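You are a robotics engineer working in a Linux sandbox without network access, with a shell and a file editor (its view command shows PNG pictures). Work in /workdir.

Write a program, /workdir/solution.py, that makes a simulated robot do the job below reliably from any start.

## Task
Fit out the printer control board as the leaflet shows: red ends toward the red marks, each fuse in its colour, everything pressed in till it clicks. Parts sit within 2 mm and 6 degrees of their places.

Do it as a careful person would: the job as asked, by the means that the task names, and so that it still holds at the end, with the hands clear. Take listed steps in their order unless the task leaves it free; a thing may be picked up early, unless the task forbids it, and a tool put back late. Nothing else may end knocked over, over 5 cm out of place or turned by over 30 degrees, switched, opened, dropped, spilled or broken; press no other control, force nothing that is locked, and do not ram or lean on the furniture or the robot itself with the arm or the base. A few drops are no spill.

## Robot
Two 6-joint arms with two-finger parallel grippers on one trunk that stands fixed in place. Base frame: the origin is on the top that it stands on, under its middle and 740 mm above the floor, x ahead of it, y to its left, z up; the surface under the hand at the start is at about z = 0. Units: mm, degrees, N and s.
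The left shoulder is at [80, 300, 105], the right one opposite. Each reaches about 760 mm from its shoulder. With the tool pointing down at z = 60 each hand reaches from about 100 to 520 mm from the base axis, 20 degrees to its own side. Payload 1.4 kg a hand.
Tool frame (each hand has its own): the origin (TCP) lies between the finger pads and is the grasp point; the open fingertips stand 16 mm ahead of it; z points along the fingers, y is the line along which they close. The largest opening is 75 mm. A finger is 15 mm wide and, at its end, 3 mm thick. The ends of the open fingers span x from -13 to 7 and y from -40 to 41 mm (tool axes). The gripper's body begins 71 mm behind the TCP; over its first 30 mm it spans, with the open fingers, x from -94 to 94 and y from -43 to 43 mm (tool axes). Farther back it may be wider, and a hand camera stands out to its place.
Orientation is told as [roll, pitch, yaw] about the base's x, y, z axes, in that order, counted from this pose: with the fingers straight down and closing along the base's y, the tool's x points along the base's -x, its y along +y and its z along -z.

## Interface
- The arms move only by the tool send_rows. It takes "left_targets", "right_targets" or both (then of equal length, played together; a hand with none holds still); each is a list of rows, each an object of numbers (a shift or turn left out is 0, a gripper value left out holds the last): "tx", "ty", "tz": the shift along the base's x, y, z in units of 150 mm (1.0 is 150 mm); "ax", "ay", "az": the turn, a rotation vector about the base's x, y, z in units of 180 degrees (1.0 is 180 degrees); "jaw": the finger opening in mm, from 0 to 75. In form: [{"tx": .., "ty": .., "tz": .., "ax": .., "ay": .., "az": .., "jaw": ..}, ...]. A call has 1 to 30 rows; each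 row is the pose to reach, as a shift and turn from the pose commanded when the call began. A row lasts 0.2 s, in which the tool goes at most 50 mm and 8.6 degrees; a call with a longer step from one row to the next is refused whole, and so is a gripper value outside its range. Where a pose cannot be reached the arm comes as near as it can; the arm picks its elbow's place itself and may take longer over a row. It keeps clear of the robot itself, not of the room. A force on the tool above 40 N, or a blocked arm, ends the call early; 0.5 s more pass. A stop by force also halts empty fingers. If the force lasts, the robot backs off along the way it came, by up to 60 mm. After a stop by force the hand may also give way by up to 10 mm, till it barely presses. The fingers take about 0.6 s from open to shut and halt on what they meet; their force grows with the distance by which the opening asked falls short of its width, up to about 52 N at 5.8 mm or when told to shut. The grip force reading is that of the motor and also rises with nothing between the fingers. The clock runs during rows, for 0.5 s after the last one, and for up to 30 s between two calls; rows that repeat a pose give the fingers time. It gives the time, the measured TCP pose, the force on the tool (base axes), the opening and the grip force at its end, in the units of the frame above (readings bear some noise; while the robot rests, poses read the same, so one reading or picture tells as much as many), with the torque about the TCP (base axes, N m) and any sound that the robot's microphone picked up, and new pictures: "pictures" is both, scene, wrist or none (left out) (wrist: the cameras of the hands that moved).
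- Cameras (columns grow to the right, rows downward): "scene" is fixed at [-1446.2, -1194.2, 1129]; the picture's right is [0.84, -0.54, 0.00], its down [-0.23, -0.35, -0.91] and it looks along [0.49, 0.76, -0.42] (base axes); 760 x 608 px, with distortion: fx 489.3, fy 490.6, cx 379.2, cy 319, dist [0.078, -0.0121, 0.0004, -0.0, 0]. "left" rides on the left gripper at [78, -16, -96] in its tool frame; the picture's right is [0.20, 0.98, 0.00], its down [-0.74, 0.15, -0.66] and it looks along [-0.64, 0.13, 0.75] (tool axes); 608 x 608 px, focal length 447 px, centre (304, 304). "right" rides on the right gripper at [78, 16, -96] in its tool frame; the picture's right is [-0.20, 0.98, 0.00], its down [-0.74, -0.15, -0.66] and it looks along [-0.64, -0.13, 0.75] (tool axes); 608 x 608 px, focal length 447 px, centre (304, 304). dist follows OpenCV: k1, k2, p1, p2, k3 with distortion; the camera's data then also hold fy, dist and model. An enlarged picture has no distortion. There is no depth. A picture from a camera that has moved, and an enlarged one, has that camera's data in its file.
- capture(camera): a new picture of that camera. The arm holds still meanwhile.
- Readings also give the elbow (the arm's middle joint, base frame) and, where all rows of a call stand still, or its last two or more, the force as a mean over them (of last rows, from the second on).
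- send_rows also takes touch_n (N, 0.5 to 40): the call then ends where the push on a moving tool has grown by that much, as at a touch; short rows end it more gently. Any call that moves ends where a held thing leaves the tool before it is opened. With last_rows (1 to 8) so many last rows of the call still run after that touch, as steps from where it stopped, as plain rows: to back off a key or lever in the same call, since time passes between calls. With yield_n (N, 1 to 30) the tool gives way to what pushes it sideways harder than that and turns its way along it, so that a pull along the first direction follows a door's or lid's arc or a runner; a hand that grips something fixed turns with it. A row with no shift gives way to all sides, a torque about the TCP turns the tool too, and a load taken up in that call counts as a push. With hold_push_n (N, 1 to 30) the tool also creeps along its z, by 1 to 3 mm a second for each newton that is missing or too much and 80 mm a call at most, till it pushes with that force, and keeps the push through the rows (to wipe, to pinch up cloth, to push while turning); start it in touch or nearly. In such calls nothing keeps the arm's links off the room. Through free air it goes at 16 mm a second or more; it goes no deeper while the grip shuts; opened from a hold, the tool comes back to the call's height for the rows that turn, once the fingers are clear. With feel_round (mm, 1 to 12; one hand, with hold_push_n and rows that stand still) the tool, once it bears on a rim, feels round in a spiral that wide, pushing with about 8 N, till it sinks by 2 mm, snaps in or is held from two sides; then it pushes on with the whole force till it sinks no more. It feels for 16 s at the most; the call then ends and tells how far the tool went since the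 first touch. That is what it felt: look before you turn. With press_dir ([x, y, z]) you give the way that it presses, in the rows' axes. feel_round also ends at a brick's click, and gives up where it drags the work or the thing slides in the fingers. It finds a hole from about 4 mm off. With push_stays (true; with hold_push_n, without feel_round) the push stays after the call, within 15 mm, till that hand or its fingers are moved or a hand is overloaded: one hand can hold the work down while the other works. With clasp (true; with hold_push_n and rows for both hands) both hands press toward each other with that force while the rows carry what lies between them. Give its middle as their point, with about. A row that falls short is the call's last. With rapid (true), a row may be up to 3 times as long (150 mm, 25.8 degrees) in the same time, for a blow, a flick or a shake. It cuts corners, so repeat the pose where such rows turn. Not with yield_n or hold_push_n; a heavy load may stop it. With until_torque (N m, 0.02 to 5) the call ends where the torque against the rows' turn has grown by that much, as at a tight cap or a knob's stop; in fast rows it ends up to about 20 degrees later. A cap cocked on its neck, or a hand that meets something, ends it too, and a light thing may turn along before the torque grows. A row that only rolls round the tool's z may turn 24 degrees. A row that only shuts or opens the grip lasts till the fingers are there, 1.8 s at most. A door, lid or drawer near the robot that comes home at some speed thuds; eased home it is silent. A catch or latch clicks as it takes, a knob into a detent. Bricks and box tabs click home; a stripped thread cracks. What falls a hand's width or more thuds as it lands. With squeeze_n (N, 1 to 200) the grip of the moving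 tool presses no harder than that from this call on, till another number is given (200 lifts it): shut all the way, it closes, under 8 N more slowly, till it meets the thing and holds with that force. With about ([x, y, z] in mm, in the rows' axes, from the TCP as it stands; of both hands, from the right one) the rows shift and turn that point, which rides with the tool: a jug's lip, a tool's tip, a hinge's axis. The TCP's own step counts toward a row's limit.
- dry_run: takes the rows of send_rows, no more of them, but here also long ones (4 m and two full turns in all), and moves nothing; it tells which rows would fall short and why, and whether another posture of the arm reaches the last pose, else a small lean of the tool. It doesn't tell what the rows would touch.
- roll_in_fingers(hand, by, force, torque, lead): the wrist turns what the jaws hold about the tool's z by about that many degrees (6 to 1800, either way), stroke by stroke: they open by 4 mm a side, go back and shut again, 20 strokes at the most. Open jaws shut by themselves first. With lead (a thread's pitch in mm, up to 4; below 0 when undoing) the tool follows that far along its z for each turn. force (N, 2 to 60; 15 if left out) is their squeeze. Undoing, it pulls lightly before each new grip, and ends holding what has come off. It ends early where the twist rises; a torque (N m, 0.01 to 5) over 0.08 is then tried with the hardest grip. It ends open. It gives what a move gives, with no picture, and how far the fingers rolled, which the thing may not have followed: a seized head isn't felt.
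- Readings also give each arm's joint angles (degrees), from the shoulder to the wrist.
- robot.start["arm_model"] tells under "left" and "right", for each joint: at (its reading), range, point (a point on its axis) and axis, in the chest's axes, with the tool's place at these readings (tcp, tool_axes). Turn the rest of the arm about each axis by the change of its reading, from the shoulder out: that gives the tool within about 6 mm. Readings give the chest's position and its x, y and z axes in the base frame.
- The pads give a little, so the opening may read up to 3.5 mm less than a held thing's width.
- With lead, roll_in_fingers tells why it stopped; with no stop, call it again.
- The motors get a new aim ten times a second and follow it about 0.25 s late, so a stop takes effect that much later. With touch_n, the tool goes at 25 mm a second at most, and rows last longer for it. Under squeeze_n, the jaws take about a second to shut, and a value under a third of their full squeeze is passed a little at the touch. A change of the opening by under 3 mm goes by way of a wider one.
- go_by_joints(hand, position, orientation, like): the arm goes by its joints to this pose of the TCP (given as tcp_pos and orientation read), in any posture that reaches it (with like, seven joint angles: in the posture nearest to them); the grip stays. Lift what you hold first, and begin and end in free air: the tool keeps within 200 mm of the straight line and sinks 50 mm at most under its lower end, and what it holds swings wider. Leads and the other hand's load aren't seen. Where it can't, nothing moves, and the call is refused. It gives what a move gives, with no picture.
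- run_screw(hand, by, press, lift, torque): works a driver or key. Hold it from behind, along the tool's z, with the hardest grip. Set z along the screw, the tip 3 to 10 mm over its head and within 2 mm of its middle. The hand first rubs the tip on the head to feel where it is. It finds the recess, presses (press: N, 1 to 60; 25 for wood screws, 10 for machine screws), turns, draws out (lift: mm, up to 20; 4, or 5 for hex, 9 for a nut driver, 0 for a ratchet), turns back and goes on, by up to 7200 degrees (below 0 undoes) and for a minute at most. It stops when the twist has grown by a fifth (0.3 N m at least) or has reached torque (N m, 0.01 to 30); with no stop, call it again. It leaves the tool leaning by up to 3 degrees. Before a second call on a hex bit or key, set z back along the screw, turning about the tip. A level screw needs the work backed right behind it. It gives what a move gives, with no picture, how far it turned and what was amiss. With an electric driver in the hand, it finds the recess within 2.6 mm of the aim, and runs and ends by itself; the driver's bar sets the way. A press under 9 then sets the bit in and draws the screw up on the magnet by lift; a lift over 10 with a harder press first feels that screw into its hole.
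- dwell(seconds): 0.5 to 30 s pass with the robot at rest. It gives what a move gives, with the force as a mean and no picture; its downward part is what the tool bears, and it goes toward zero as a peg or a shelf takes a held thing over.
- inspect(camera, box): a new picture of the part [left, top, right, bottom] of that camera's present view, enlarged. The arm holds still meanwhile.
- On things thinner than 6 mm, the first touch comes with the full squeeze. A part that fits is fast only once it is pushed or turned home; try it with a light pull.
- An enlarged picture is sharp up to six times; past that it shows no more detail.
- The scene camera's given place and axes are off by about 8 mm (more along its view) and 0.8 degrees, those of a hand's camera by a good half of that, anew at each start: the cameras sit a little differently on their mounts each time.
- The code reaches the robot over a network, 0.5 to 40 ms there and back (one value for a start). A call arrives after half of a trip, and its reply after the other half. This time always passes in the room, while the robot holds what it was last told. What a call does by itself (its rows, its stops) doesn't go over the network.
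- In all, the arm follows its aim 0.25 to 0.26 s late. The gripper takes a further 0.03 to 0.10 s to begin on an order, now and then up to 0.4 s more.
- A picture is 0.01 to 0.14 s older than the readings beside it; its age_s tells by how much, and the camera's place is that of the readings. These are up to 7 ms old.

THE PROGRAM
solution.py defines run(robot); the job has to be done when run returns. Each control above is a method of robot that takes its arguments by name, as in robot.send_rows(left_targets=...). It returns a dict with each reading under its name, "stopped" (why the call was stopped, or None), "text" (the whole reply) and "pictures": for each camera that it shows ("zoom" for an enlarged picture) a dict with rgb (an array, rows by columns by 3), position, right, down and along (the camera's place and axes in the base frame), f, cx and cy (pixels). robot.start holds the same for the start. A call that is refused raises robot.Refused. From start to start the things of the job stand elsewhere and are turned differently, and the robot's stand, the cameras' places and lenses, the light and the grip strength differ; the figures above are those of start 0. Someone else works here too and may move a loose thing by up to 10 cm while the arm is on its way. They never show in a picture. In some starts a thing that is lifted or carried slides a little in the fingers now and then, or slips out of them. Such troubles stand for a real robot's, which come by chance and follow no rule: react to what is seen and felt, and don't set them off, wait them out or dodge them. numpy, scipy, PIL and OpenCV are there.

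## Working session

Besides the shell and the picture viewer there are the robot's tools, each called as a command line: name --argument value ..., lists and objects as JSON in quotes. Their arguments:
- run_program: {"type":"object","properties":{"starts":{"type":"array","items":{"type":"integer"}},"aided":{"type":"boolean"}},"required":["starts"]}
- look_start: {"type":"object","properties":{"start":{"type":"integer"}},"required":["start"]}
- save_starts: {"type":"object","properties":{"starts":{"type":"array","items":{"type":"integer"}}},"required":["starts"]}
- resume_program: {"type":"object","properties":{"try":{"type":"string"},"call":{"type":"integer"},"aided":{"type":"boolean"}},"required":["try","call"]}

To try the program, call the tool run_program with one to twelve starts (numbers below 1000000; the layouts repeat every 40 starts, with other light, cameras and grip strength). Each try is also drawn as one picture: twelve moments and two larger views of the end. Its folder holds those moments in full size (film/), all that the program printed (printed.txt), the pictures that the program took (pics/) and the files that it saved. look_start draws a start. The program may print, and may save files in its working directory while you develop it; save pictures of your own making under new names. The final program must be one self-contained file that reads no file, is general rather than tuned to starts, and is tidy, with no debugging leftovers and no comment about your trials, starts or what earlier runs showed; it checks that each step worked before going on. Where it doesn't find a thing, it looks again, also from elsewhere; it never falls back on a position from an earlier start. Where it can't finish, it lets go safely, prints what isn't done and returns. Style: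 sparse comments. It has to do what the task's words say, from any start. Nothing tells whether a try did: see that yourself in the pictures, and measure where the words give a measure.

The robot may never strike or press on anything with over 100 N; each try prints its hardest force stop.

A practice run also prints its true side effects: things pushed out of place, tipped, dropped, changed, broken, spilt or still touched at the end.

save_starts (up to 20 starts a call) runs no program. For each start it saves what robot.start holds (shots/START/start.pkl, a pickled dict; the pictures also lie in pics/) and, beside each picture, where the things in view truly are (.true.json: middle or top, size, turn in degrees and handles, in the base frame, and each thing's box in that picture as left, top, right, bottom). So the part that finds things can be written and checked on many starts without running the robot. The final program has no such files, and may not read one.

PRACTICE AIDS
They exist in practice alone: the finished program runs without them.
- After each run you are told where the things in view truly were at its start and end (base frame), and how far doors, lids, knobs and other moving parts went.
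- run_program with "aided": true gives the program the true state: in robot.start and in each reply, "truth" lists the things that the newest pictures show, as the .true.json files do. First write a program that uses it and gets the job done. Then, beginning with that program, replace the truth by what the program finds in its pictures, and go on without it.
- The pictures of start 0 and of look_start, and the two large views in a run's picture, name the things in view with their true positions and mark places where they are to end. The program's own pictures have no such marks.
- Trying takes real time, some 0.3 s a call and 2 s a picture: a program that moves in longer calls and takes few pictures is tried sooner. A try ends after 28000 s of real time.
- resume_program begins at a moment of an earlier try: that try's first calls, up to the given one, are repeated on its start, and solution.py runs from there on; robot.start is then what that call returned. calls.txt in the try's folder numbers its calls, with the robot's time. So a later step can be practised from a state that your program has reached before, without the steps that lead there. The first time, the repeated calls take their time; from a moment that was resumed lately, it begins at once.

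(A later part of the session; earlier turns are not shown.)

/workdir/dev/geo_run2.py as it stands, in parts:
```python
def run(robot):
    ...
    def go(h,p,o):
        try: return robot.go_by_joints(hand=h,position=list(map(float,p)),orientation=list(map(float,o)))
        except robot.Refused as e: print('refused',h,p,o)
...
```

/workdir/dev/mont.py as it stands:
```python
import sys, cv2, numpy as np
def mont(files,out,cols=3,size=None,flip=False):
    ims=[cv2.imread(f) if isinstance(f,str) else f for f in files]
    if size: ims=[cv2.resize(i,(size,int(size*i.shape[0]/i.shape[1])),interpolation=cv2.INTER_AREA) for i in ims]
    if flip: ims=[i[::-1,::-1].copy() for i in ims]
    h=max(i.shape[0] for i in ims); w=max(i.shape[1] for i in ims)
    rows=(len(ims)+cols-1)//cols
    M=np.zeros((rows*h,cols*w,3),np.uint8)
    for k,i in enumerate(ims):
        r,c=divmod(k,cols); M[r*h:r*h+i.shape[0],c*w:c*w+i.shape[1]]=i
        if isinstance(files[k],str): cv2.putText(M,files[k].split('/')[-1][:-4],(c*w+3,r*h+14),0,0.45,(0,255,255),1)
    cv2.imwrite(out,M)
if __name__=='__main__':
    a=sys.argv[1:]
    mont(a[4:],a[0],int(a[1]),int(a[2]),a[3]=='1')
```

View /tmp/m.png

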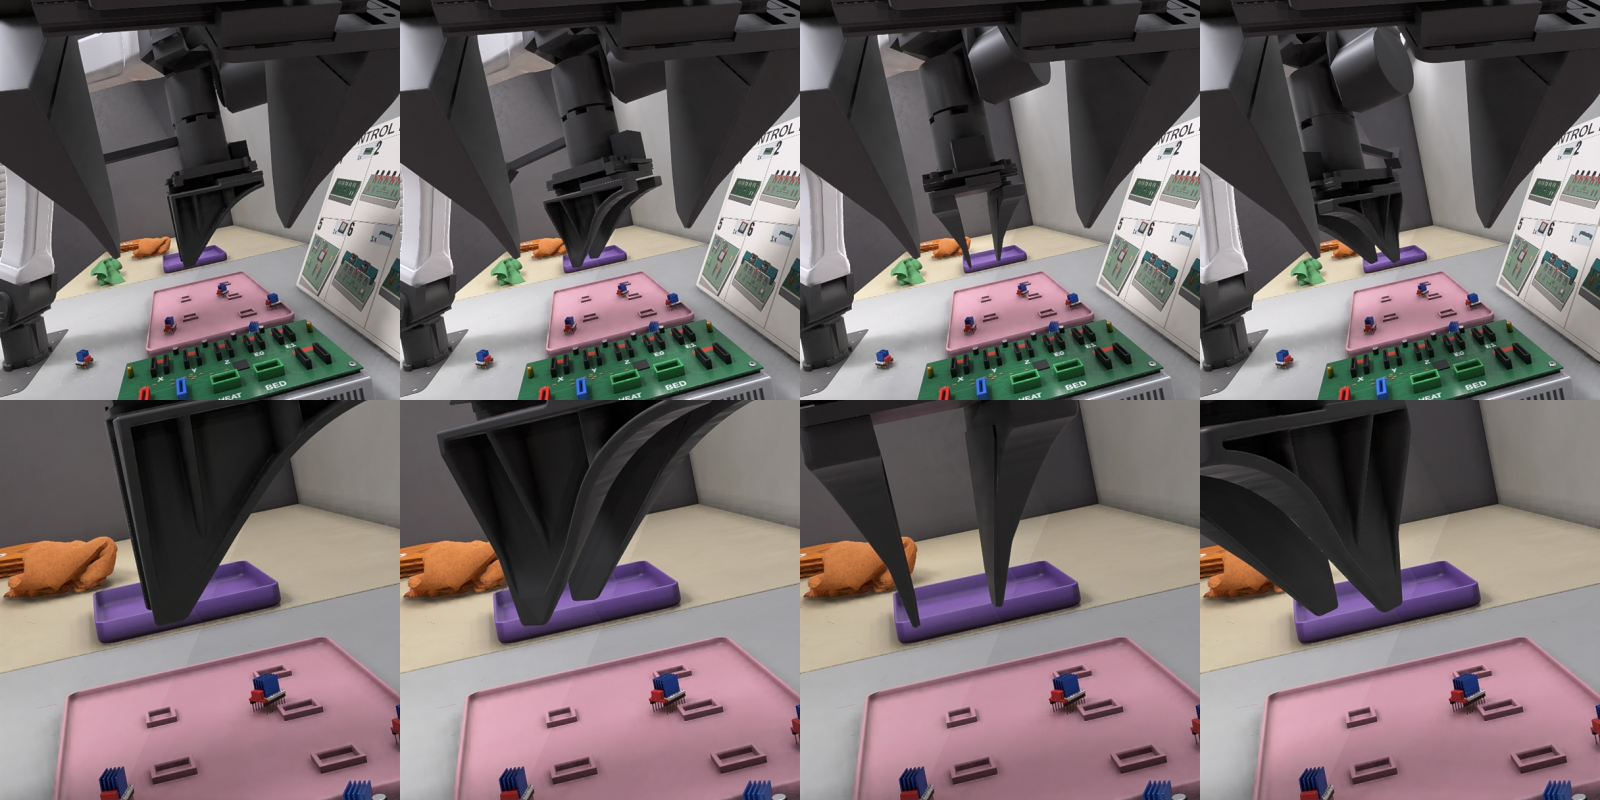

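```bash
mkdir -p /workdir/src; cd /workdir/src; cat > a_geom.py <<'EOF'
import itertools

import cv2
import numpy as np
from scipy.spatial.transform import Rotation

X, Y, Z = np.eye(3)
DOWN = np.diag([-1.0, 1.0, -1.0])


# ---------------------------------------------------------------- geometry

def unit(v):
    return v / (np.linalg.norm(v, axis=-1, keepdims=True) + 1e-12)


def rot(v):
    """Rotation matrix of a rotation vector in degrees."""
    return cv2.Rodrigues(np.radians(np.asarray(v, float)))[0]


def rotvec(R):
    return Rotation.from_matrix(R).as_rotvec(degrees=True)


def angle(a, b):
    return float(np.degrees(np.arccos(np.clip(unit(a) @ unit(b), -1, 1))))


def turn_onto(a, b):
    axis = np.cross(a, b)
    if np.linalg.norm(axis) < 1e-6:
        axis = np.cross(a, X if abs(a[0]) < 0.9 else Y)
    return rot(unit(axis) * angle(a, b))


def pose(R=np.eye(3), p=(0, 0, 0)):
    T = np.eye(4)
    T[:3, :3], T[:3, 3] = R, p
    return T


def inv(T):
    return pose(T[:3, :3].T, -T[:3, :3].T @ T[:3, 3])


def apply(T, points):
    return np.asarray(points, float) @ T[:3, :3].T + T[:3, 3]


def shifted(T, d):
    return pose(T[:3, :3], T[:3, 3] + d)


def turned(T, R, about):
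    return pose(R @ T[:3, :3], about + R @ (T[:3, 3] - about))


def gap(A, B):
    """Distance (mm) and angle (degrees) between two poses."""
    return (float(np.linalg.norm(A[:3, 3] - B[:3, 3])),
            float(np.linalg.norm(rotvec(A[:3, :3] @ B[:3, :3].T))))


def blend(A, B, s):
    return pose(rot(s * rotvec(B[:3, :3] @ A[:3, :3].T)) @ A[:3, :3], A[:3, 3] + s * (B[:3, 3] - A[:3, 3]))


def frame(x, y, z):
    u, _, vt = np.linalg.svd(np.array([x, y, z], float).T)
    return u @ vt


def heading(T):
    return float(np.degrees(np.arctan2(T[1, 0], T[0, 0])))
EOF
cat > b_fit.py <<'EOF'


# ---------------------------------------------------------------- fitting box models to pictures

NONE, RED, BLUE, GREEN, TEAL, DARK, PALE, GOLD, PINK = range(9)
SIGNS = np.array(list(itertools.product((-1.0, 1.0), repeat=3)))
FACES = [(axis, side, [k for k in np.array(order) if SIGNS[k, axis] == side])
         for axis, order in enumerate(([0, 1, 3, 2, 4, 5, 7, 6], [0, 1, 5, 4, 2, 3, 7, 6], [0, 2, 6, 4, 1, 3, 7, 5]))
         for side in (-1, 1)]


def box(colour, size, z0, x=0.0, y=0.0, bevel=0.0):
    return (x, y, z0 + size[2] / 2, size[0] / 2, size[1] / 2, size[2] / 2, colour, bevel)


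class Shape:
    """A rigid thing made of coloured boxes, with sample points along its edges."""

    def __init__(self, boxes, step=1.0, counts=None):
        b = np.array(boxes, float)
        self.mid, self.half, self.colour = b[:, :3], b[:, 3:6], b[:, 6].astype(int)
        self.corners = self.mid[:, None] + self.half[:, None] * SIGNS
        self.low, self.high = self.corners.min((0, 1)), self.corners.max((0, 1))
        self.centre = (self.low + self.high) / 2
        self.radius = float(np.linalg.norm(self.high - self.low) / 2)
        self.counts = np.floor(2 * self.half / step - 0.3).astype(int).clip(0) if counts is None else counts
        rows = []
        for k, (mid, half) in enumerate(zip(self.mid, self.half)):
            for a in range(3):
                n = self.counts[k, a]
                e, e1, e2 = np.roll(np.eye(3), -a, 0)
                for s1, s2, i in itertools.product((-1, 1), (-1, 1), range(n)):
                    p = mid + half * (s1 * e1 + s2 * e2 + e * (2 * (i + 1) / (n + 1) - 1))
                    rows.append([*p, *e, *(s1 * e1), *(s2 * e2), k, b[k, 7]])
        rows = np.array(rows)
        self.point, self.along, self.n1, self.n2 = (rows[:, i:i + 3] for i in (0, 3, 6, 9))
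        self.owner, self.bevel = rows[:, 12].astype(int), rows[:, 13]

    def cast(self, eye, points):
        """First box, face and distance on the rays from eye through points."""
        d = unit(points - eye).astype(np.float32)
        d[d == 0] = 1e-9
        a = (self.mid - eye).astype(np.float32)[None] / d[:, None]
        h = self.half.astype(np.float32)[None] / np.abs(d)[:, None]
        near = a - h
        t = near.max(2)
        t[(t > (a + h).min(2)) | (t < 0)] = np.inf
        first = t.argmin(1)
        n = np.arange(len(d))
        return np.where(np.isfinite(t[n, first]), first, -1), near[n, first].argmax(1), t[n, first]

    def edges(self, eye, keep):
        """Of the samples in keep, those seen from eye, with their outward direction and both colours."""
        v = eye - self.point
        f1, f2 = (v * self.n1).sum(1) > 0, (v * self.n2).sum(1) > 0
        i = np.flatnonzero((f1 | f2) & keep)
        v, outline = v[i], (f1 ^ f2)[i]
        out = unit(np.cross(self.along[i], v))
        out *= np.sign((out * (self.n1[i] + self.n2[i])).sum(1) + 1e-9)[:, None]
        dist = np.linalg.norm(v, axis=1)
        b_in, f_in, t_in = self.cast(eye, self.point[i] - 0.12 * out)
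        b_out, f_out, t_out = self.cast(eye, self.point[i] + 0.12 * out)
        c_in, c_out = self.colour[b_in], np.where(b_out < 0, NONE, self.colour[b_out])
        ok = (b_in == self.owner[i]) & (np.abs(t_in - dist) < 1.0) & (t_out > dist - 1.0)
        ok &= ~((c_in == c_out) & (f_in == f_out) & (t_out < dist + 1.0)) & (c_in != NONE)
        return i[ok], out[ok], outline[ok], c_in[ok], c_out[ok]

    def rounded(self, i, out, outline):
        diagonal = self.n1[i] + self.n2[i]
        return self.point[i] + self.bevel[i, None] * (np.where(outline[:, None], out, diagonal * 0.707) - diagonal)


def ramp(x, a, b):
    return np.clip((x - a) / (b - a), 0, 1)


def colour_maps(rgb):
    """How well each pixel fits each colour, from 0 to 1."""
    h, s, v = cv2.split(cv2.cvtColor(rgb.astype(np.float32) / 255, cv2.COLOR_RGB2HSV))
    lit = ramp(v * s, 0.04, 0.10)

    def hue(mid, width):
        return ramp(np.abs((h - mid + 180) % 360 - 180), width + 8, width)

    maps = np.zeros(h.shape + (9,), np.float32)
    maps[..., RED] = hue(2, 10) * ramp(s, 0.45, 0.60) * lit
    maps[..., BLUE] = hue(228, 19) * ramp(s, 0.30, 0.50) * lit
    maps[..., GREEN] = hue(132, 28) * ramp(s, 0.18, 0.33) * lit
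    maps[..., TEAL] = hue(187, 16) * ramp(s, 0.20, 0.36) * lit
    maps[..., GOLD] = hue(36, 14) * ramp(s, 0.45, 0.60) * lit
    maps[..., PINK] = hue(342, 16) * ramp(s, 0.12, 0.20) * lit * (1 - maps[..., RED])
    plain = 1 - maps.max(2)
    maps[..., DARK] = ramp(v, 0.42, 0.28) * plain
    maps[..., PALE] = ramp(v, 0.25, 0.40) * plain
    return maps


class Picture:
    """A picture with its pinhole camera; hidden marks what the gripper covers."""

    def __init__(self, data):
        self.rgb = np.ascontiguousarray(data["rgb"])
        self.f, self.c = float(data["f"]), np.array([data["cx"], data["cy"]], float) - 0.5
        self.size = np.array(self.rgb.shape[1::-1])
        self.T = pose(frame(data["right"], data["down"], data["along"]), data["position"])
        self.hidden = np.zeros(self.rgb.shape[:2], np.uint8)
        self.smooth = cv2.GaussianBlur(self.rgb.astype(np.float32), (0, 0), 0.7)
        self.maps = colour_maps(self.smooth)

    def project(self, points):
        return self.f * points[..., :2] / np.maximum(points[..., 2:], 1.0) + self.c

    def ray(self, uv):
        uv = np.asarray(uv, float)
        return unit(np.concatenate([(uv - self.c) / self.f, np.ones(uv.shape[:-1] + (1,))], -1))

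    def sees(self, uv, border=3):
        ok = ((uv > border) & (uv < self.size - 1 - border)).all(1)
        at = uv[ok].round().astype(int)
        ok[ok] = self.hidden[at[:, 1], at[:, 0]] == 0
        return ok


def sample(image, uv):
    uv = uv.astype(np.float32)
    parts = [cv2.remap(np.ascontiguousarray(image[..., k:k + 4]), uv[..., 0], uv[..., 1], cv2.INTER_LINEAR,
                       borderMode=cv2.BORDER_REPLICATE).reshape(*uv.shape[:2], -1)
             for k in range(0, image.shape[2], 4)]
    return np.concatenate(parts, 2)


def match_edges(shape, T, pic, reach, fine):
    """Search across each visible edge of the shape (posed by T in the camera) for its place in the picture."""
    eye = inv(T)[:3, 3]
    i, out, outline, c_in, c_out = shape.edges(eye, pic.sees(pic.project(apply(T, shape.point))))
    if not fine:
        k = c_in != c_out
        i, out, outline, c_in, c_out = i[k], out[k], outline[k], c_in[k], c_out[k]
    if len(i) < 8:
        return None
    points = shape.rounded(i, out, outline)
    uv = pic.project(apply(T, points))
    along = unit(pic.project(apply(T, points + 0.1 * shape.along[i])) - uv)
    normal = along[:, ::-1] * [1, -1]
    normal *= np.sign(((pic.project(apply(T, points + 0.1 * out)) - uv) * normal).sum(1))[:, None]
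    n, w = 8, 3
    pitch = max(reach / n, 0.4 if fine else 0.6)
    ts = np.arange(-n - w, n + w + 1) * pitch
    line = uv[:, None] + ts[None, :, None] * normal[:, None]
    maps = sample(pic.maps, line)
    rows = np.arange(len(i))
    p_in = maps[rows, :, c_in]
    p_out = np.where((c_out == NONE)[:, None], 1 - p_in, maps[rows, :, c_out])

    def sides(a):
        c = np.cumsum(np.concatenate([a[:, :1] * 0, a], 1), 1)
        return (c[:, w:-w - 1] - c[:, :-2 * w - 1]) / w, (c[:, 2 * w + 1:] - c[:, w + 1:-w]) / w

    before, after = sides(p_in - p_out)
    step = (before - after) / 2
    if fine:
        rgb = sum(sample(pic.smooth, line + k * along[:, None]) for k in (-1.5, 0, 1.5)) / 3
        k = max(1, int(round(0.8 / pitch)))
        change = np.linalg.norm(rgb[:, w + k:len(ts) - w + k] - rgb[:, w - k:len(ts) - w - k], axis=2)
        plausible = np.where((c_in == c_out)[:, None], 0.5 * np.minimum(*sides(p_in)), ramp(step, -0.05, 0.25))
        peak = np.zeros(change.shape, bool)
        peak[:, 1:-1] = (change[:, 1:-1] >= change[:, :-2]) & (change[:, 1:-1] > change[:, 2:])
        curve, score = change, peak * plausible * change / (change + 25) * (change > 6)
    else:
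        curve, score = step, step
    best = (score * (1 - 0.5 * (np.arange(-n, n + 1) / n) ** 2))[:, 1:-1].argmax(1) + 1
    a, b, c = (curve[rows, best + k] for k in (-1, 0, 1))
    offset = (best - n + np.clip(0.5 * (c - a) / np.maximum(2 * b - a - c, 1e-6), -0.5, 0.5)) * pitch
    weight = score[rows, best]
    weight *= weight > (0.08 if fine else 0.2)
    return dict(index=i, out=out, outline=outline, points=points, normal=normal, weight=weight,
                target=uv + offset[:, None] * normal, offset=offset, strong=c_in != c_out)


def nudge(T, x, about):
    """T moved by a shift x[:3] and a turn x[3:] about a point, both in the shape's own axes."""
    return T @ shifted(turned(np.eye(4), rot(x[3:]), about), x[:3])


def fit(shape, T, views, reaches=(2.0, 1.0, 0.6), finish=(0.5, 0.3), prior=None):
    """Refine the pose T of a shape in the frame of views: a list of (picture, camera pose).

    Reaches are in mm; prior is (pose, 6x6 information matrix). Gives the pose, the share of
    its edges that were found, and the information that the pictures gave."""
    found, info = 0.0, np.zeros((6, 6))
    for reach, fine in [(r, False) for r in reaches] + [(r, True) for r in finish]:
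        matches = []
        for pic, cam in views:
            local = inv(cam) @ T
            scale = pic.f / max(apply(local, shape.centre)[2], 60.0)
            pixels = max(reach * scale, 2.5)
            m = match_edges(shape, local, pic, pixels, fine)
            if m:
                matches.append((pic, inv(cam), m, pixels))
        if not matches:
            return T, 0.0, info
        for cut in (0.8, 0.5, 0.35, 0.3):
            info, pull, hits, total = np.zeros((6, 6)), np.zeros(6), 0, 1
            for pic, back, m, pixels in matches:
                local = back @ T
                p = apply(local, m["points"])
                r = ((m["target"] - pic.project(p)) * m["normal"]).sum(1)
                g = np.c_[m["normal"], -(m["normal"] * p[:, :2]).sum(1) / p[:, 2]] * (pic.f / p[:, 2:]) @ local[:3, :3]
                J = np.c_[g, np.radians(np.cross(m["points"] - shape.centre, g))]
                w = m["weight"] / (1 + (r / (cut * pixels)) ** 2) ** 2 / (0.5 + (0.3 * pixels) ** 2) * 0.25
                info += J.T @ (J * w[:, None])
                pull += J.T @ (w * r)
                hits += ((m["weight"] > 0) & (np.abs(r) < 0.45 * pixels) & m["strong"]).sum()
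                total += m["strong"].sum()
            found = hits / total
            H = info + np.diag([0.05] * 3 + [0.005] * 3)
            if prior is not None:
                d = inv(T) @ prior[0]
                H = H + prior[1]
                pull += prior[1] @ np.r_[apply(d, shape.centre) - shape.centre, rotvec(d[:3, :3])]
            T = nudge(T, np.linalg.solve(H, pull), shape.centre)
    return T, found, info


def draw(shape, T, project, size):
    """Picture of the colours of a shape posed by T in the camera."""
    image = np.zeros(size[::-1], np.uint8)
    eye = inv(T)[:3, 3]
    uv = np.round(project(apply(T, shape.corners)) * 16).clip(-1e6, 1e6).astype(np.int32)
    d = eye - shape.mid
    apart = np.abs(shape.mid[:, None] - shape.mid[None]) > shape.half[:, None] + shape.half[None] - 0.15
    ahead = np.sign(shape.mid[:, None] - shape.mid[None]) * np.sign(d)[None] * (np.abs(d) > shape.half)[None] > 0
    covers = (apart & ahead).any(2) & ~(apart & ~ahead & ahead.transpose(1, 0, 2)).any(2)
    covers &= ~covers.T
    left = list(np.argsort(-np.linalg.norm(d, axis=1)))
    while left:
        k = left.pop(int(covers[np.ix_(left, left)].sum(1).argmin()))
        cv2.fillConvexPoly(image, cv2.convexHull(uv[k]), int(shape.colour[k]) or 9, 8, 4)
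    return image
EOF
cat > ../dev/lib.py <<'EOF'
import glob,pickle,json,sys,time
exec(''.join(open(f).read() for f in sorted(glob.glob('/workdir/src/[a-z]_*.py'))))
from mont import mont
np.set_printoptions(precision=2,suppress=True,linewidth=180)
def overlay(shape,T,pic,reach=3,up=1):
    im=cv2.resize(pic.rgb[...,::-1],None,fx=up,fy=up,interpolation=cv2.INTER_CUBIC).copy()
    m=match_edges(shape,T,pic,reach,True)
    if m:
        uv=(pic.project(apply(T,m['points']))+.5)*up-.5
        for p,w,o in zip(uv,m['weight'],m['offset']):
            cv2.circle(im,tuple((p*16).astype(int).tolist()),16,(0,255,255) if w>0 and abs(o)<1.5 else (255,0,255),-1,cv2.LINE_AA,4)
    return im
def loadpic(png):
    d=json.load(open(png[:-4]+'.json')); d['rgb']=cv2.imread(png)[...,::-1]; return Picture(d)
EOF
cd ../dev; cat > rect.py <<'EOF'
from lib import *
L=pickle.load(open('../runs/012_start0/geo.pkl','rb'))
import glob
fs=sorted(glob.glob('../runs/011_start3/pics/*_left.png')+glob.glob('../runs/011_start3/pics/*_right.png'))
B=pose(rot([0,0,-35]),[244,-56,0])
best=[]
for f in fs:
    p=loadpic(f); uv=p.project(apply(inv(p.T)@B,[[0,0,34]]))[0]; print(f,uv)
EOF
python3 rect.py
```

```text
../runs/011_start3/pics/000_left.png [-4003.98 -2754.53]
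../runs/011_start3/pics/000_right.png [ 1687.45 -1181.83]
../runs/011_start3/pics/003_left.png [754.35  89.21]
../runs/011_start3/pics/005_left.png [310.51 156.14]
../runs/011_start3/pics/008_left.png [565.91 135.23]
../runs/011_start3/pics/010_left.png [1280.53    6.41]
../runs/011_start3/pics/012_left.png [982.74 370.97]
../runs/011_start3/pics/014_left.png [106.74 814.62]
../runs/011_start3/pics/017_left.png [ 70.96 782.17]
../runs/011_start3/pics/019_right.png [-36.49 195.16]
../runs/011_start3/pics/021_right.png [284.33 289.12]
../runs/011_start3/pics/023_right.png [ 85.69 268.23]
../runs/011_start3/pics/026_right.png [-460.53  129.84]
../runs/011_start3/pics/028_right.png [-235.45  347.17]
../runs/011_start3/pics/030_right.png [470.65 713.49]
../runs/011_start3/pics/032_right.png [548.22 681.8 ]
```

```bash
cd /workdir/dev; cat > rect.py <<'EOF'
from lib import *
p=loadpic('../runs/011_start3/pics/005_left.png')
from scipy.spatial import ConvexHull
g=((p.maps[...,GREEN]>.5)).astype(np.uint8); g=cv2.morphologyEx(g,cv2.MORPH_CLOSE,np.ones((5,5)))
B=pose(rot([0,0,-35]),[244,-56,0])
s=5
xx,yy=np.meshgrid(np.arange(-140,140,1/s),np.arange(85,-85,-1/s))
uv=p.project(apply(inv(p.T)@B,np.dstack([xx,yy,0*xx+34]))).astype(np.float32)
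im=cv2.remap(p.rgb[...,::-1],uv[...,0],uv[...,1],cv2.INTER_CUBIC)
cv2.imwrite('/tmp/m.png',im)
p=loadpic('../runs/010_start9/pics/021_right.png')
B=pose(rot([0,0,70]),[303,-39,0])
uv=p.project(apply(inv(p.T)@B,np.dstack([xx,yy,0*xx+34]))).astype(np.float32)
im=cv2.remap(p.rgb[...,::-1],uv[...,0],uv[...,1],cv2.INTER_CUBIC)
cv2.imwrite('/tmp/m.png',im)
EOF
python3 rect.py
```

```text
(no output)
```

View /tmp/m.png

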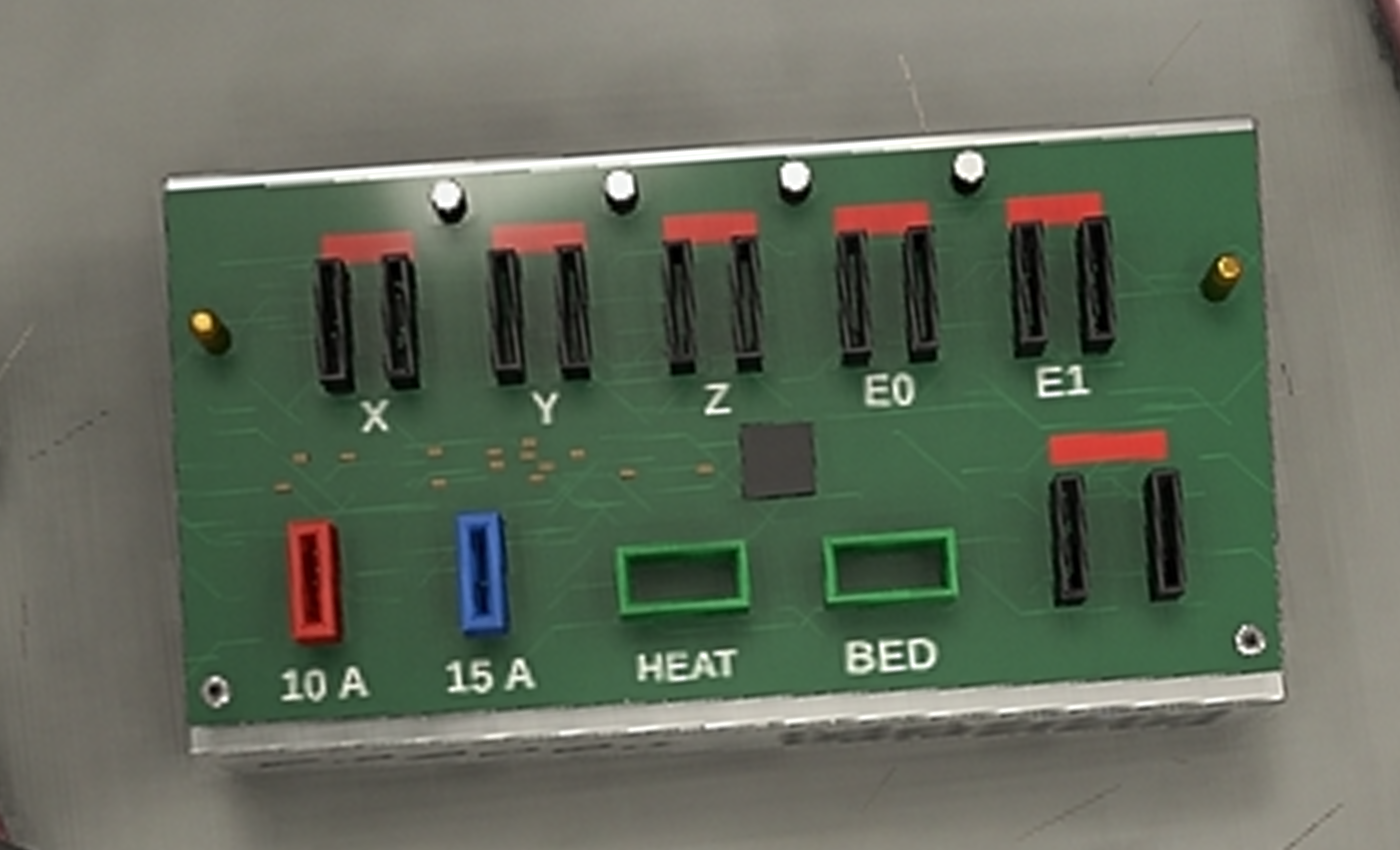

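```bash
cd /workdir/src; cat >> b_fit.py <<'EOF'


class Patch:
    """A shrunken part of a picture, in which poses of a shape are scored by their colours."""
    GAIN = {RED: 2.0, BLUE: 1.5, GREEN: 1.0, TEAL: 1.0, DARK: 0.7, PALE: 0.15, GOLD: 0.5}

    def __init__(self, pic, middle, half, size, gain=GAIN):
        self.pic, self.size = pic, size
        self.scale = size / (2.0 * half)
        self.origin = np.asarray(middle, float) - half
        M = np.c_[np.eye(2) * self.scale, -self.origin * self.scale]
        blur = max(0.4 / self.scale, 0.3)

        def shrink(a):
            return cv2.warpAffine(cv2.GaussianBlur(a, (0, 0), blur), M, (size, size))

        self.seen = shrink((pic.hidden == 0).astype(np.float32))
        self.gain = {c: (shrink(np.ascontiguousarray(pic.maps[..., c])) * (g + 0.8) - 0.8) * self.seen
                     for c, g in gain.items()}

    def slide(self, shape, T, slack):
        """Best shift of the posed shape across the view: score, share of the best possible score, pose."""
        side = self.size - 2 * slack
        image = draw(shape, T, lambda p: (self.pic.project(p) - self.origin) * self.scale - slack, (side, side))
        total = np.zeros((2 * slack + 1,) * 2, np.float32)
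        for c in set(shape.colour) & set(self.gain):
            total += cv2.matchTemplate(self.gain[c], (image == c).astype(np.float32), cv2.TM_CCORR)
        v, u = np.unravel_index(total.argmax(), total.shape)
        seen = self.seen[v:v + side, u:u + side]
        most = sum(self.GAIN[c] * seen[image == c].sum() for c in set(shape.colour) & set(self.gain))
        a = self.origin + self.size / 2 / self.scale
        R = turn_onto(self.pic.ray(a), self.pic.ray(a + (np.array([u, v]) - slack) / self.scale))
        return float(total[v, u]), float(total[v, u] / (most + 1e-6)), pose(R) @ T
EOF
cd ../dev; cat > calib.py <<'EOF'
from lib import *
def calibrate(build,P,free,pics,Ts,step,rounds=((1.0,0),(0.6,1),(0.4,1),(0.3,1),(0.3,1)),prior=1.0):
    P=dict(P); P0=dict(P); counts=Shape(build(P),step).counts
    for reach,fine in rounds:
        sh=Shape(build(P),step,counts)
        D=[]
        for k in free:
            Q=dict(P); Q[k]+=0.01; D.append(Shape(build(Q),step,counts))
        ms=[match_edges(sh,T,p,max(2.5,reach*p.f/apply(T,sh.centre)[2]),fine) for p,T in zip(pics,Ts)]
        n=len(free); N=n+6*len(pics); x=np.zeros(N); JJ=[];rr=[];ww=[];cc=[]
        for j,(p,T,m) in enumerate(zip(pics,Ts,ms)):
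            if not m: continue
            q=apply(T,m['points'])
            r=((m['target']-p.project(q))*m['normal']).sum(1)
            g=np.c_[m['normal'],-(m['normal']*q[:,:2]).sum(1)/q[:,2]]*(p.f/q[:,2:])@T[:3,:3]
            J=np.zeros((len(r),N)); J[:,n+6*j:n+6*j+6]=np.c_[g,np.radians(np.cross(m['points']-sh.centre,g))]
            for i,d in enumerate(D): J[:,i]=((d.rounded(m['index'],m['out'],m['outline'])-m['points'])*g).sum(1)/0.01
            JJ.append(J);rr.append(r);ww.append(m['weight']);cc.append(0*r+max(2.5,reach*p.f/apply(T,sh.centre)[2]))
        J=np.vstack(JJ);r=np.concatenate(rr);w0=np.concatenate(ww);c=np.concatenate(cc)
        for cut in (1,.6,.4,.3,.3):
            w=w0/(1+((r-J@x)/(cut*c))**2)**2
            H=J.T@(J*w[:,None])+np.diag([prior]*n+[1e-3]*(N-n)); b=J.T@(w*r); b[:n]+=prior*np.array([P0[k]-P[k] for k in free])
            x=np.linalg.solve(H,b)
        e=r-J@x
        for i,k in enumerate(free): P[k]+=x[i]
        Ts=[nudge(T,x[n+6*j:n+6*j+6],sh.centre) for j,T in enumerate(Ts)]
        print('reach',reach,'n',len(r),'matched',(w0>0).mean().round(2),'mad px',np.median(np.abs(e[w0>0])).round(3))
    sd=np.sqrt(np.diag(np.linalg.inv(H)))[:n]
    print(', '.join('%s=%.2f(%.2f)'%(k,P[k],s) for k,s in zip(free,sd)))
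    return P,Ts,Shape(build(P),step)
EOF
cat > cal_board.py <<'EOF'
from calib import *
P=dict(W=214,D=106,zt=35,pitch=34,dy=23,sp=12.7,sw=4.6,sl=24,sh=8.5,mw=18,md=5.5,my=40,wx=76,wy=-26,wsp=17.8,wmw=23,wmy=-8,wmx=76,
 rx=-80,bx=-48,fy=-26,fw=8,fl=23,fh=8,t1=-9,t2=31.5,ty=-29,tw=25,tl=12.5,th=7,cx=11,cy=-6.5,cs=14,ch=1.5,px=98.5,py=23,pr=3,ph=14,ky=46,kh=7,kr=3,ox=0,oy=0,psh=30,pw=215,pd=115)
def build(P):
    g=type('g',(),P); z=g.zt
    b=[box(GREEN,(g.W,g.D,1.6),z-1.6,g.ox,g.oy)]
    for k in range(-2,3):
        b+=[box(DARK,(g.sw,g.sl,g.sh),z,k*g.pitch+s*g.sp/2,g.dy,0.1) for s in (-1,1)]+[box(RED,(g.mw,g.md,0.1),z,k*g.pitch,g.my)]
    b+=[box(DARK,(g.sw,g.sl,g.sh),z,g.wx+s*g.wsp/2,g.wy,0.1) for s in (-1,1)]+[box(RED,(g.wmw,g.md,0.1),z,g.wmx,g.wmy)]
    b+=[box(RED,(g.fw,g.fl,g.fh),z,g.rx,g.fy,0.2),box(BLUE,(g.fw,g.fl,g.fh),z,g.bx,g.fy,0.2)]
    b+=[box(GREEN,(g.tw,g.tl,g.th),z,x,g.ty,0.2) for x in (g.t1,g.t2)]
    b+=[box(DARK,(g.cs,g.cs,g.ch),z,g.cx,g.cy)]
    b+=[box(GOLD,(2*g.pr,2*g.pr,g.ph),z,s*g.px,g.py,2.9) for s in (-1,1)]
    b+=[box(NONE,(2*g.kr,2*g.kr,g.kh),z,(k-1.5)*g.pitch,g.ky) for k in range(4)]
    return b
if __name__=='__main__':
    L=pickle.load(open('../runs/012_start0/geo.pkl','rb'))
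    sh=Shape(build(P),2.0)
    items=[(Picture(l[3]),pose(rot([0,0,-2]),[347,66,0])) for l in L if l[0]=='board']
    items+=[(loadpic('../runs/005_start0/pics/008_left.png'),pose(rot([0,0,-2]),[347,66,0])),(loadpic('../runs/011_start3/pics/005_left.png'),pose(rot([0,0,-35]),[244,-56,0])),(loadpic('../runs/010_start9/pics/021_right.png'),pose(rot([0,0,70]),[303,-39,0])),(loadpic('../runs/010_start9/pics/005_left.png'),pose(rot([0,0,70]),[303,-39,0]))]
    pics=[];Ts=[]
    for p,B in items:
        pa=Patch(p,[304,304],304+200,250)
        s,q,T=max((pa.slide(sh,inv(p.T)@B@pose(rot([0,0,a])),50) for a in (-4,-2,0,2,4)),key=lambda x:x[0])
        T,f,_=fit(sh,T,[(p,np.eye(4))],(4,3,2,1.5,1),(0.7,))
        print(round(q,2),round(f,2),end=' | ')
        if f>.25: pics.append(p);Ts.append(T)
    free=[k for k in P if k not in('zt','pitch','dy','ky','kh','kr','psh','pw','pd')]
    P,Ts,sh=calibrate(build,P,free,pics,Ts,2.0,((2,0),(1.5,0),(1,0),(0.7,1),(0.5,1),(0.4,1),(0.3,1)))
    mont([overlay(sh,Ts[k],pics[k]) for k in (2,5,6,11,13,-4)],'/tmp/m.png',3,540)
EOF
python3 cal_board.py
```

```text
0.67 0.72 | 0.79 0.76 | 0.78 0.75 | 0.79 0.91 | 0.77 0.76 | 0.74 0.79 | 0.52 0.59 | 0.51 0.74 | 0.58 0.67 | 0.79 0.96 | 0.7 0.61 | 0.79 0.78 | 0.67 0.74 | 0.69 0.67 | 0.52 0.65 | 0.62 0.81 | 0.48 0.6 | 0.51 0.77 | 0.49 0.79 | 0.5 0.82 | 0.4 0.83 | 0.22 0.86 | reach 2 n 7362 matched 0.92 mad px 0.351
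reach 1.5 n 7202 matched 0.92 mad px 0.304
reach 1 n 7194 matched 0.91 mad px 0.278
reach 0.7 n 11072 matched 0.92 mad px 0.216
reach 0.5 n 11102 matched 0.93 mad px 0.2
reach 0.4 n 11099 matched 0.93 mad px 0.19
reach 0.3 n 11098 matched 0.94 mad px 0.184
W=216.21(0.09), D=106.99(0.07), sp=13.09(0.01), sw=5.33(0.02), sl=23.85(0.04), sh=8.81(0.03), mw=18.61(0.04), md=5.84(0.02), my=40.00(0.02), wx=76.23(0.05), wy=-26.50(0.07), wsp=18.55(0.05), wmw=22.81(0.12), wmy=-7.23(0.06), wmx=76.24(0.07), rx=-80.37(0.03), bx=-47.41(0.03), fy=-27.51(0.05), fw=8.32(0.02), fl=22.77(0.05), fh=8.76(0.05), t1=-8.79(0.05), t2=31.62(0.07), ty=-29.91(0.05), tw=24.06(0.07), tl=11.55(0.06), th=7.33(0.08), cx=11.37(0.03), cy=-6.94(0.04), cs=14.34(0.03), ch=1.54(0.05), px=98.92(0.04), py=22.97(0.07), pr=3.04(0.03), ph=11.44(0.16), ox=-0.05(0.04), oy=0.36(0.03)
```

View /tmp/m.png

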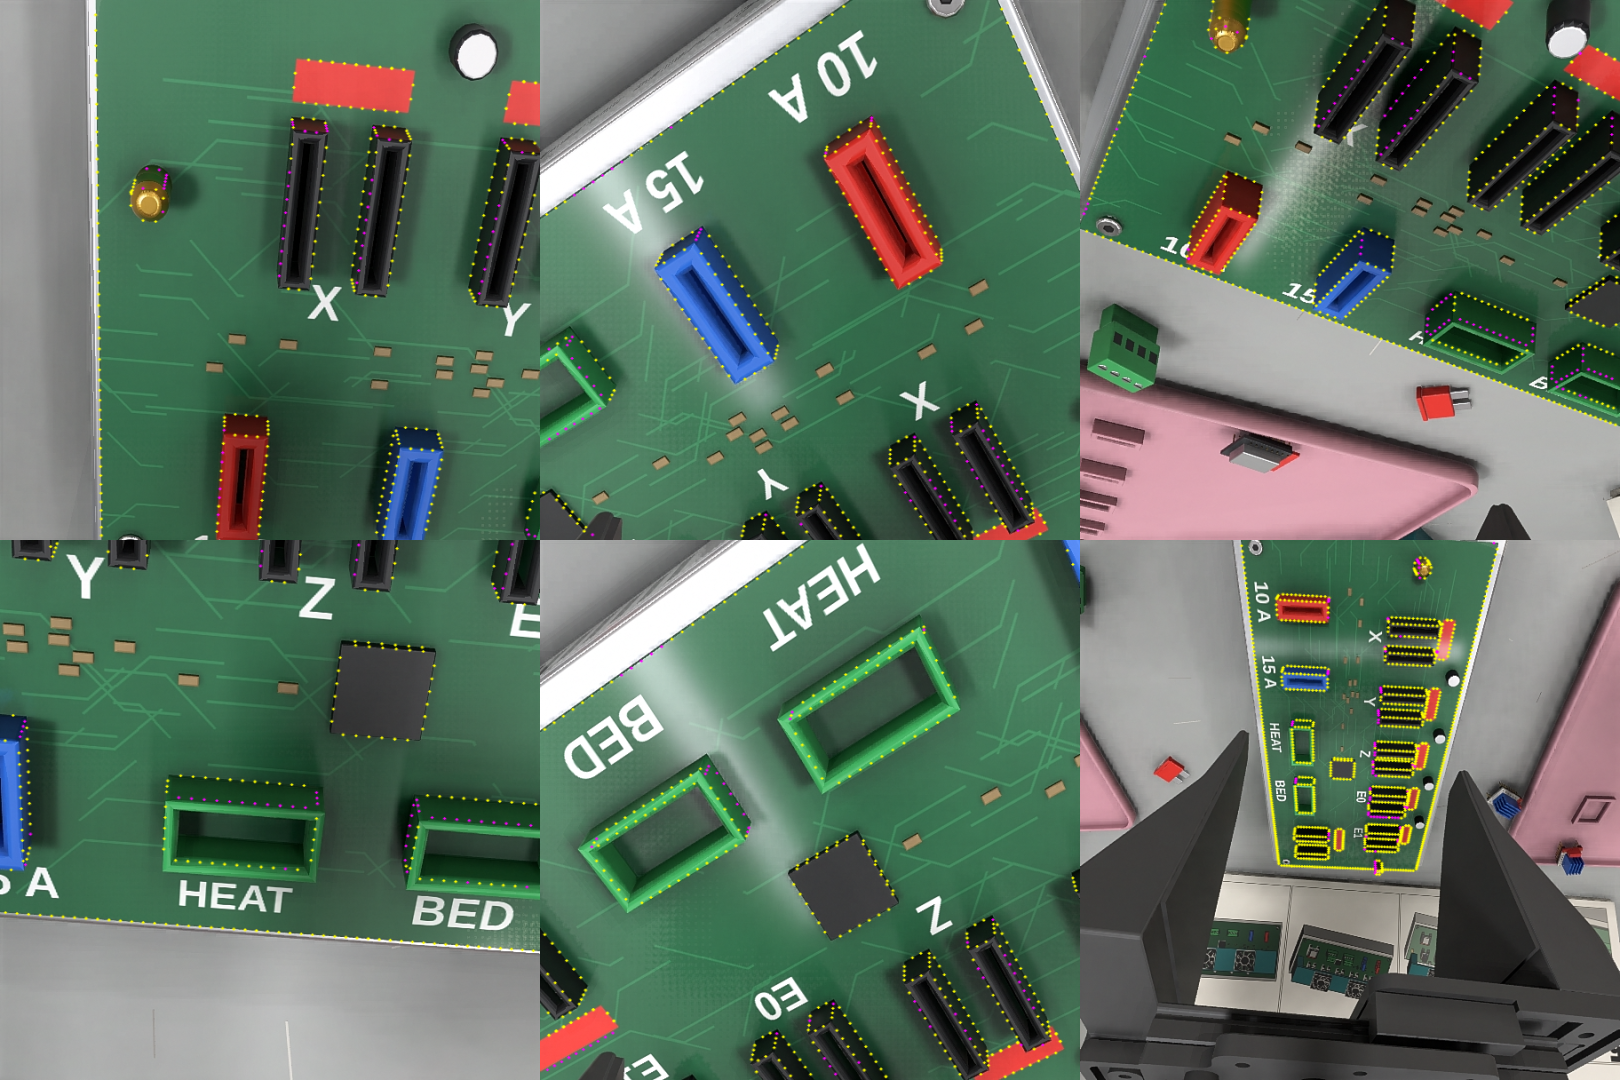

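```bash
cd /workdir/dev; python3 - <<'EOF'
s=open('cal_board.py').read()
a=s.index('P=dict'); b=s.index('def build')
s=s[:a]+"""P=dict(W=210,D=104,zt=35,pitch=33,dy=22,sp=12.7,sw=5.2,sl=23.1,sh=8.5,mw=18,md=5.6,my=38.5,wx=74,wy=-26,wsp=18,wmw=22,wmy=-7.4,wmx=74,
 rx=-78,bx=-46,fy=-27,fw=8.1,fl=22.1,fh=8.5,t1=-8.5,t2=30.7,ty=-29.4,tw=25,tl=12.8,th=7.5,cx=11,cy=-7,cs=14,ch=1.5,px=96,py=22,pr=3,ph=12,ky=45,kh=7,kr=3,ox=0,oy=0,psh=30,pw=215,pd=115)
"""+s[b:]
s=s.replace("((2,0),(1.5,0),(1,0),(0.7,1)","((1,0),(0.7,1)").replace("(2,5,6,11,13,-4)],'/tmp/m.png',3,540","(6,11,13)],'/tmp/m.png',3,540").replace("print(round(q,2),round(f,2),end=' | ')","")
open('cal_board.py','w').write(s)
EOF
python3 cal_board.py | tail -2
cat > cal_parts.py <<'EOF'
from calib import *
def driver(P):
    g=type('g',(),P)
    b=[box(PALE,(g.w,g.l-g.rl,g.t),g.z,0,-g.rl/2,0.05),box(RED,(g.rw,g.rl+g.ro,g.rt),g.rz,0,g.l/2-g.rl/2+g.ro/2,0.1),box(RED,(g.bw,g.bl,g.bh),g.z+g.t,0,g.by,0.4)]
    b+=[box(DARK,(g.hw,g.hl,g.z-g.pz),g.pz,s*6.35,0) for s in (-1,1)]
    b+=[box(BLUE,(g.sw,g.sl,g.sb),g.z+g.t,0,g.sy,0.1)]
    b+=[box(BLUE,(g.ft,g.sl,g.sh-g.sb),g.z+g.t+g.sb,k*(g.sw-g.ft)/4,g.sy,0.15) for k in range(-2,3)]
    b+=[box(GOLD,(g.pw,g.pw,g.pz-g.p0),g.p0,s*6.35,(k-3.5)*2.54) for s in(-1,1) for k in range(8)]
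    return b
Pd=dict(w=15.2,l=20.3,rl=3.2,t=1.6,z=8.5,rw=15.4,ro=0.1,rt=1.8,rz=8.4,bw=9,bl=3,bh=5,by=8.5,hw=2.5,hl=20.3,pz=6,sw=9.4,sl=13,sb=2,sy=-1.3,ft=1,sh=12,pw=.64,p0=0)
def fuse(P):
    g=type('g',(),P)
    return [box(BLUE,(g.ht,g.hw,g.hh),g.z+g.bh,0,0,0.4),box(BLUE,(g.t,g.w,g.bh),g.z,0,0,0.5)]+[box(PALE,(g.kt,g.kw,g.z-g.k0),g.k0,0,s*g.ky) for s in(-1,1)]
Pf=dict(ht=5.1,hw=19.1,hh=2,z=6.5,bh=10.3,t=4,w=18.6,kt=.7,kw=5.2,k0=0,ky=4.65)
def term(P):
    g=type('g',(),P)
    b=[box(GREEN,(g.w,g.d,g.h),g.z,0,0,0.6),box(GREEN,(g.pw,g.pd,g.z-g.p0),g.p0,0,0,0.3)]
    b+=[box(DARK,(g.hw,g.d+.1,g.hh),g.hz,(k-1.5)*g.hp,0) for k in range(4)]
    b+=[box(PALE,(g.sd,g.sd,.1),g.z+g.h,(k-1.5)*g.hp,0) for k in range(4)]
    return b
Pt=dict(w=20.3,d=12.6,h=15,z=8,pw=19,pd=7.5,p0=0,hw=3.2,hh=3.6,hz=11.5,hp=5.08,sd=3)
def wifi(P):
    g=type('g',(),P)
    b=[box(DARK,(g.w,g.l-g.rl,g.t),g.z,0,g.y-g.rl/2,0.05),box(RED,(g.rw,g.rl+g.ro,g.rt),g.rz,0,g.y+g.l/2-g.rl/2+g.ro/2,0.05),box(PALE,(g.bw,g.bl,g.bh),g.z+g.t,0,g.by,0.5)]
    b+=[box(DARK,(2.5,20.3,g.z-g.pz),g.pz,s*g.px,0) for s in (-1,1)]
    b+=[box(GOLD,(g.pw,g.pw,g.pz-g.p0),g.p0,s*g.px,(k-3.5)*2.54) for s in(-1,1) for k in range(8)]
    b+=[box(GOLD,(g.pw,g.pw,.6),g.z+g.t,s*g.px,(k-3.5)*2.54) for s in(-1,1) for k in range(8)]
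    return b
Pw=dict(w=22,l=27,y=0,rl=3.3,t=1.6,z=8.5,rw=22.2,ro=0.1,rt=1.8,rz=8.4,bw=13,bl=18,bh=4.4,by=-1.5,pz=6,px=9,pw=.64,p0=0)
def bridge(P):
    g=type('g',(),P)
    return [box(TEAL,(g.l,g.w,g.t),g.z,0,0,0.2)]+[box(TEAL,(g.lt,g.lw,g.z-g.l0),g.l0,s*g.lx,0,0.2) for s in(-1,1)]+[box(DARK,(g.fs,g.fs,g.fh),g.z+g.t,s*g.fx,0,1.5) for s in(-1,1)]
Pb=dict(l=206,w=44,t=3,z=31,lt=14,lw=44,l0=0,lx=96,fs=40,fh=10,fx=39)
L=pickle.load(open('../runs/012_start0/geo.pkl','rb'))
out=[]
for tag,build,P,fixed,W in [('driver',driver,Pd,('z','l'),pose(rot([0,0,124]),[401,357,6])),('fuse',fuse,Pf,('z','hw'),None),('term',term,Pt,('z','hp'),pose(rot([0,0,-31]),[272,-240,6])),('wifi',wifi,Pw,('z','px'),pose(rot([0,0,-96]),[343,-128,6])),('bridge',bridge,Pb,('z','l'),pose(rot([0,0,-127]),[418,-288,3]))]:
    if len(sys.argv)>1 and tag not in sys.argv: continue
    step=2 if tag=='bridge' else .7
    sh=Shape(build(P),step); pics=[];Ts=[]
    if W is None:
        R=rot([0,0,-26])@rot([0,86,0]); Ws=[pose(rot([0,0,a])@R,np.array([171,-15,2.5])-rot([0,0,a])@R@sh.centre) for a in (0,90,180,270)]
    else: Ws=[W]
    for l in L:
        if l[0]!=tag: continue
        p=Picture(l[3]); pa=Patch(p,[304,304],454,150)
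        s,q,T=max((pa.slide(sh,inv(p.T)@W@pose(rot([0,0,a])),30) for a in (-4,0,4) for W in Ws),key=lambda x:x[0])
        T,f,_=fit(sh,T,[(p,np.eye(4))],(2,1.5,1,1,.6),(0.5,))
        if f>.3: pics.append(p);Ts.append(T)
    print(tag,len(pics))
    P,Ts,sh=calibrate(build,P,[k for k in P if k not in fixed],pics,Ts,step,((1.5,0),(1,0),(1,0),(0.7,1),(0.5,1),(0.4,1),(0.3,1),(0.25,1)))
    out+=[overlay(sh,Ts[k],pics[k])[80:560,60:540] for k in (0,-1)]
mont(out,'/tmp/m2.png',4,400)
EOF
python3 cal_parts.py | grep -v -E "reach (1|0.[3-7])"
```

```text
reach 0.3 n 11254 matched 0.96 mad px 0.178
W=209.89(0.08), D=103.86(0.07), sp=12.71(0.01), sw=5.18(0.01), sl=23.15(0.03), sh=8.56(0.03), mw=18.07(0.04), md=5.67(0.02), my=38.50(0.02), wx=74.01(0.05), wy=-26.04(0.06), wsp=18.01(0.04), wmw=22.15(0.11), wmy=-7.36(0.05), wmx=74.01(0.07), rx=-78.01(0.03), bx=-46.01(0.03), fy=-27.04(0.04), fw=8.08(0.02), fl=22.11(0.05), fh=8.52(0.05), t1=-7.98(0.04), t2=31.01(0.05), ty=-30.04(0.04), tw=24.48(0.05), tl=12.51(0.04), th=8.41(0.06), cx=11.04(0.03), cy=-7.03(0.03), cs=13.90(0.03), ch=1.55(0.05), px=96.02(0.04), py=21.97(0.07), pr=2.97(0.03), ph=10.98(0.13), ox=-0.03(0.04), oy=0.02(0.03)
driver 6
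reach 0.25 n 3848 matched 0.89 mad px 0.263
w=15.32(0.03), rl=3.29(0.03), t=1.60(0.03), rw=15.34(0.04), ro=0.23(0.03), rt=1.55(0.04), rz=8.48(0.04), bw=8.93(0.05), bl=3.63(0.03), bh=5.38(0.04), by=8.60(0.03), hw=2.37(0.05), hl=20.10(0.06), pz=6.12(0.03), sw=10.31(0.02), sl=13.92(0.03), sb=3.22(0.15), sy=-0.99(0.03), ft=0.93(0.01), sh=11.84(0.03), pw=0.60(0.01), p0=0.00(1.00)
fuse 5
reach 0.25 n 1209 matched 0.92 mad px 0.286
ht=4.96(0.08), hh=2.04(0.03), bh=10.49(0.05), t=3.84(0.05), w=18.86(0.07), kt=0.06(0.04), kw=5.13(0.03), k0=0.13(0.04), ky=4.64(0.02)
term 5
reach 0.25 n 1583 matched 0.9 mad px 0.26
w=20.27(0.04), d=12.97(0.03), h=14.94(0.08), pw=19.70(0.09), pd=7.57(0.07), p0=0.32(0.08), hw=3.20(0.03), hh=4.05(0.05), hz=11.91(0.07), sd=3.10(0.02)
wifi 6
reach 0.25 n 2700 matched 0.89 mad px 0.262
w=22.41(0.04), l=26.84(0.56), y=0.01(0.28), rl=3.38(0.55), t=1.55(0.03), rw=22.42(0.06), ro=0.02(0.55), rt=1.56(0.06), rz=8.50(0.06), bw=13.19(0.03), bl=17.89(0.03), bh=4.63(0.02), by=-1.96(0.02), pz=6.20(0.04), pw=0.60(0.01), p0=0.00(1.00)
bridge 9
reach 0.25 n 2249 matched 0.87 mad px 0.19
w=43.95(0.08), t=4.13(0.05), lt=13.71(0.37), lw=44.11(0.26), l0=0.71(0.43), lx=96.18(0.25), fs=39.77(0.07), fh=9.72(0.04), fx=40.23(0.05)
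```

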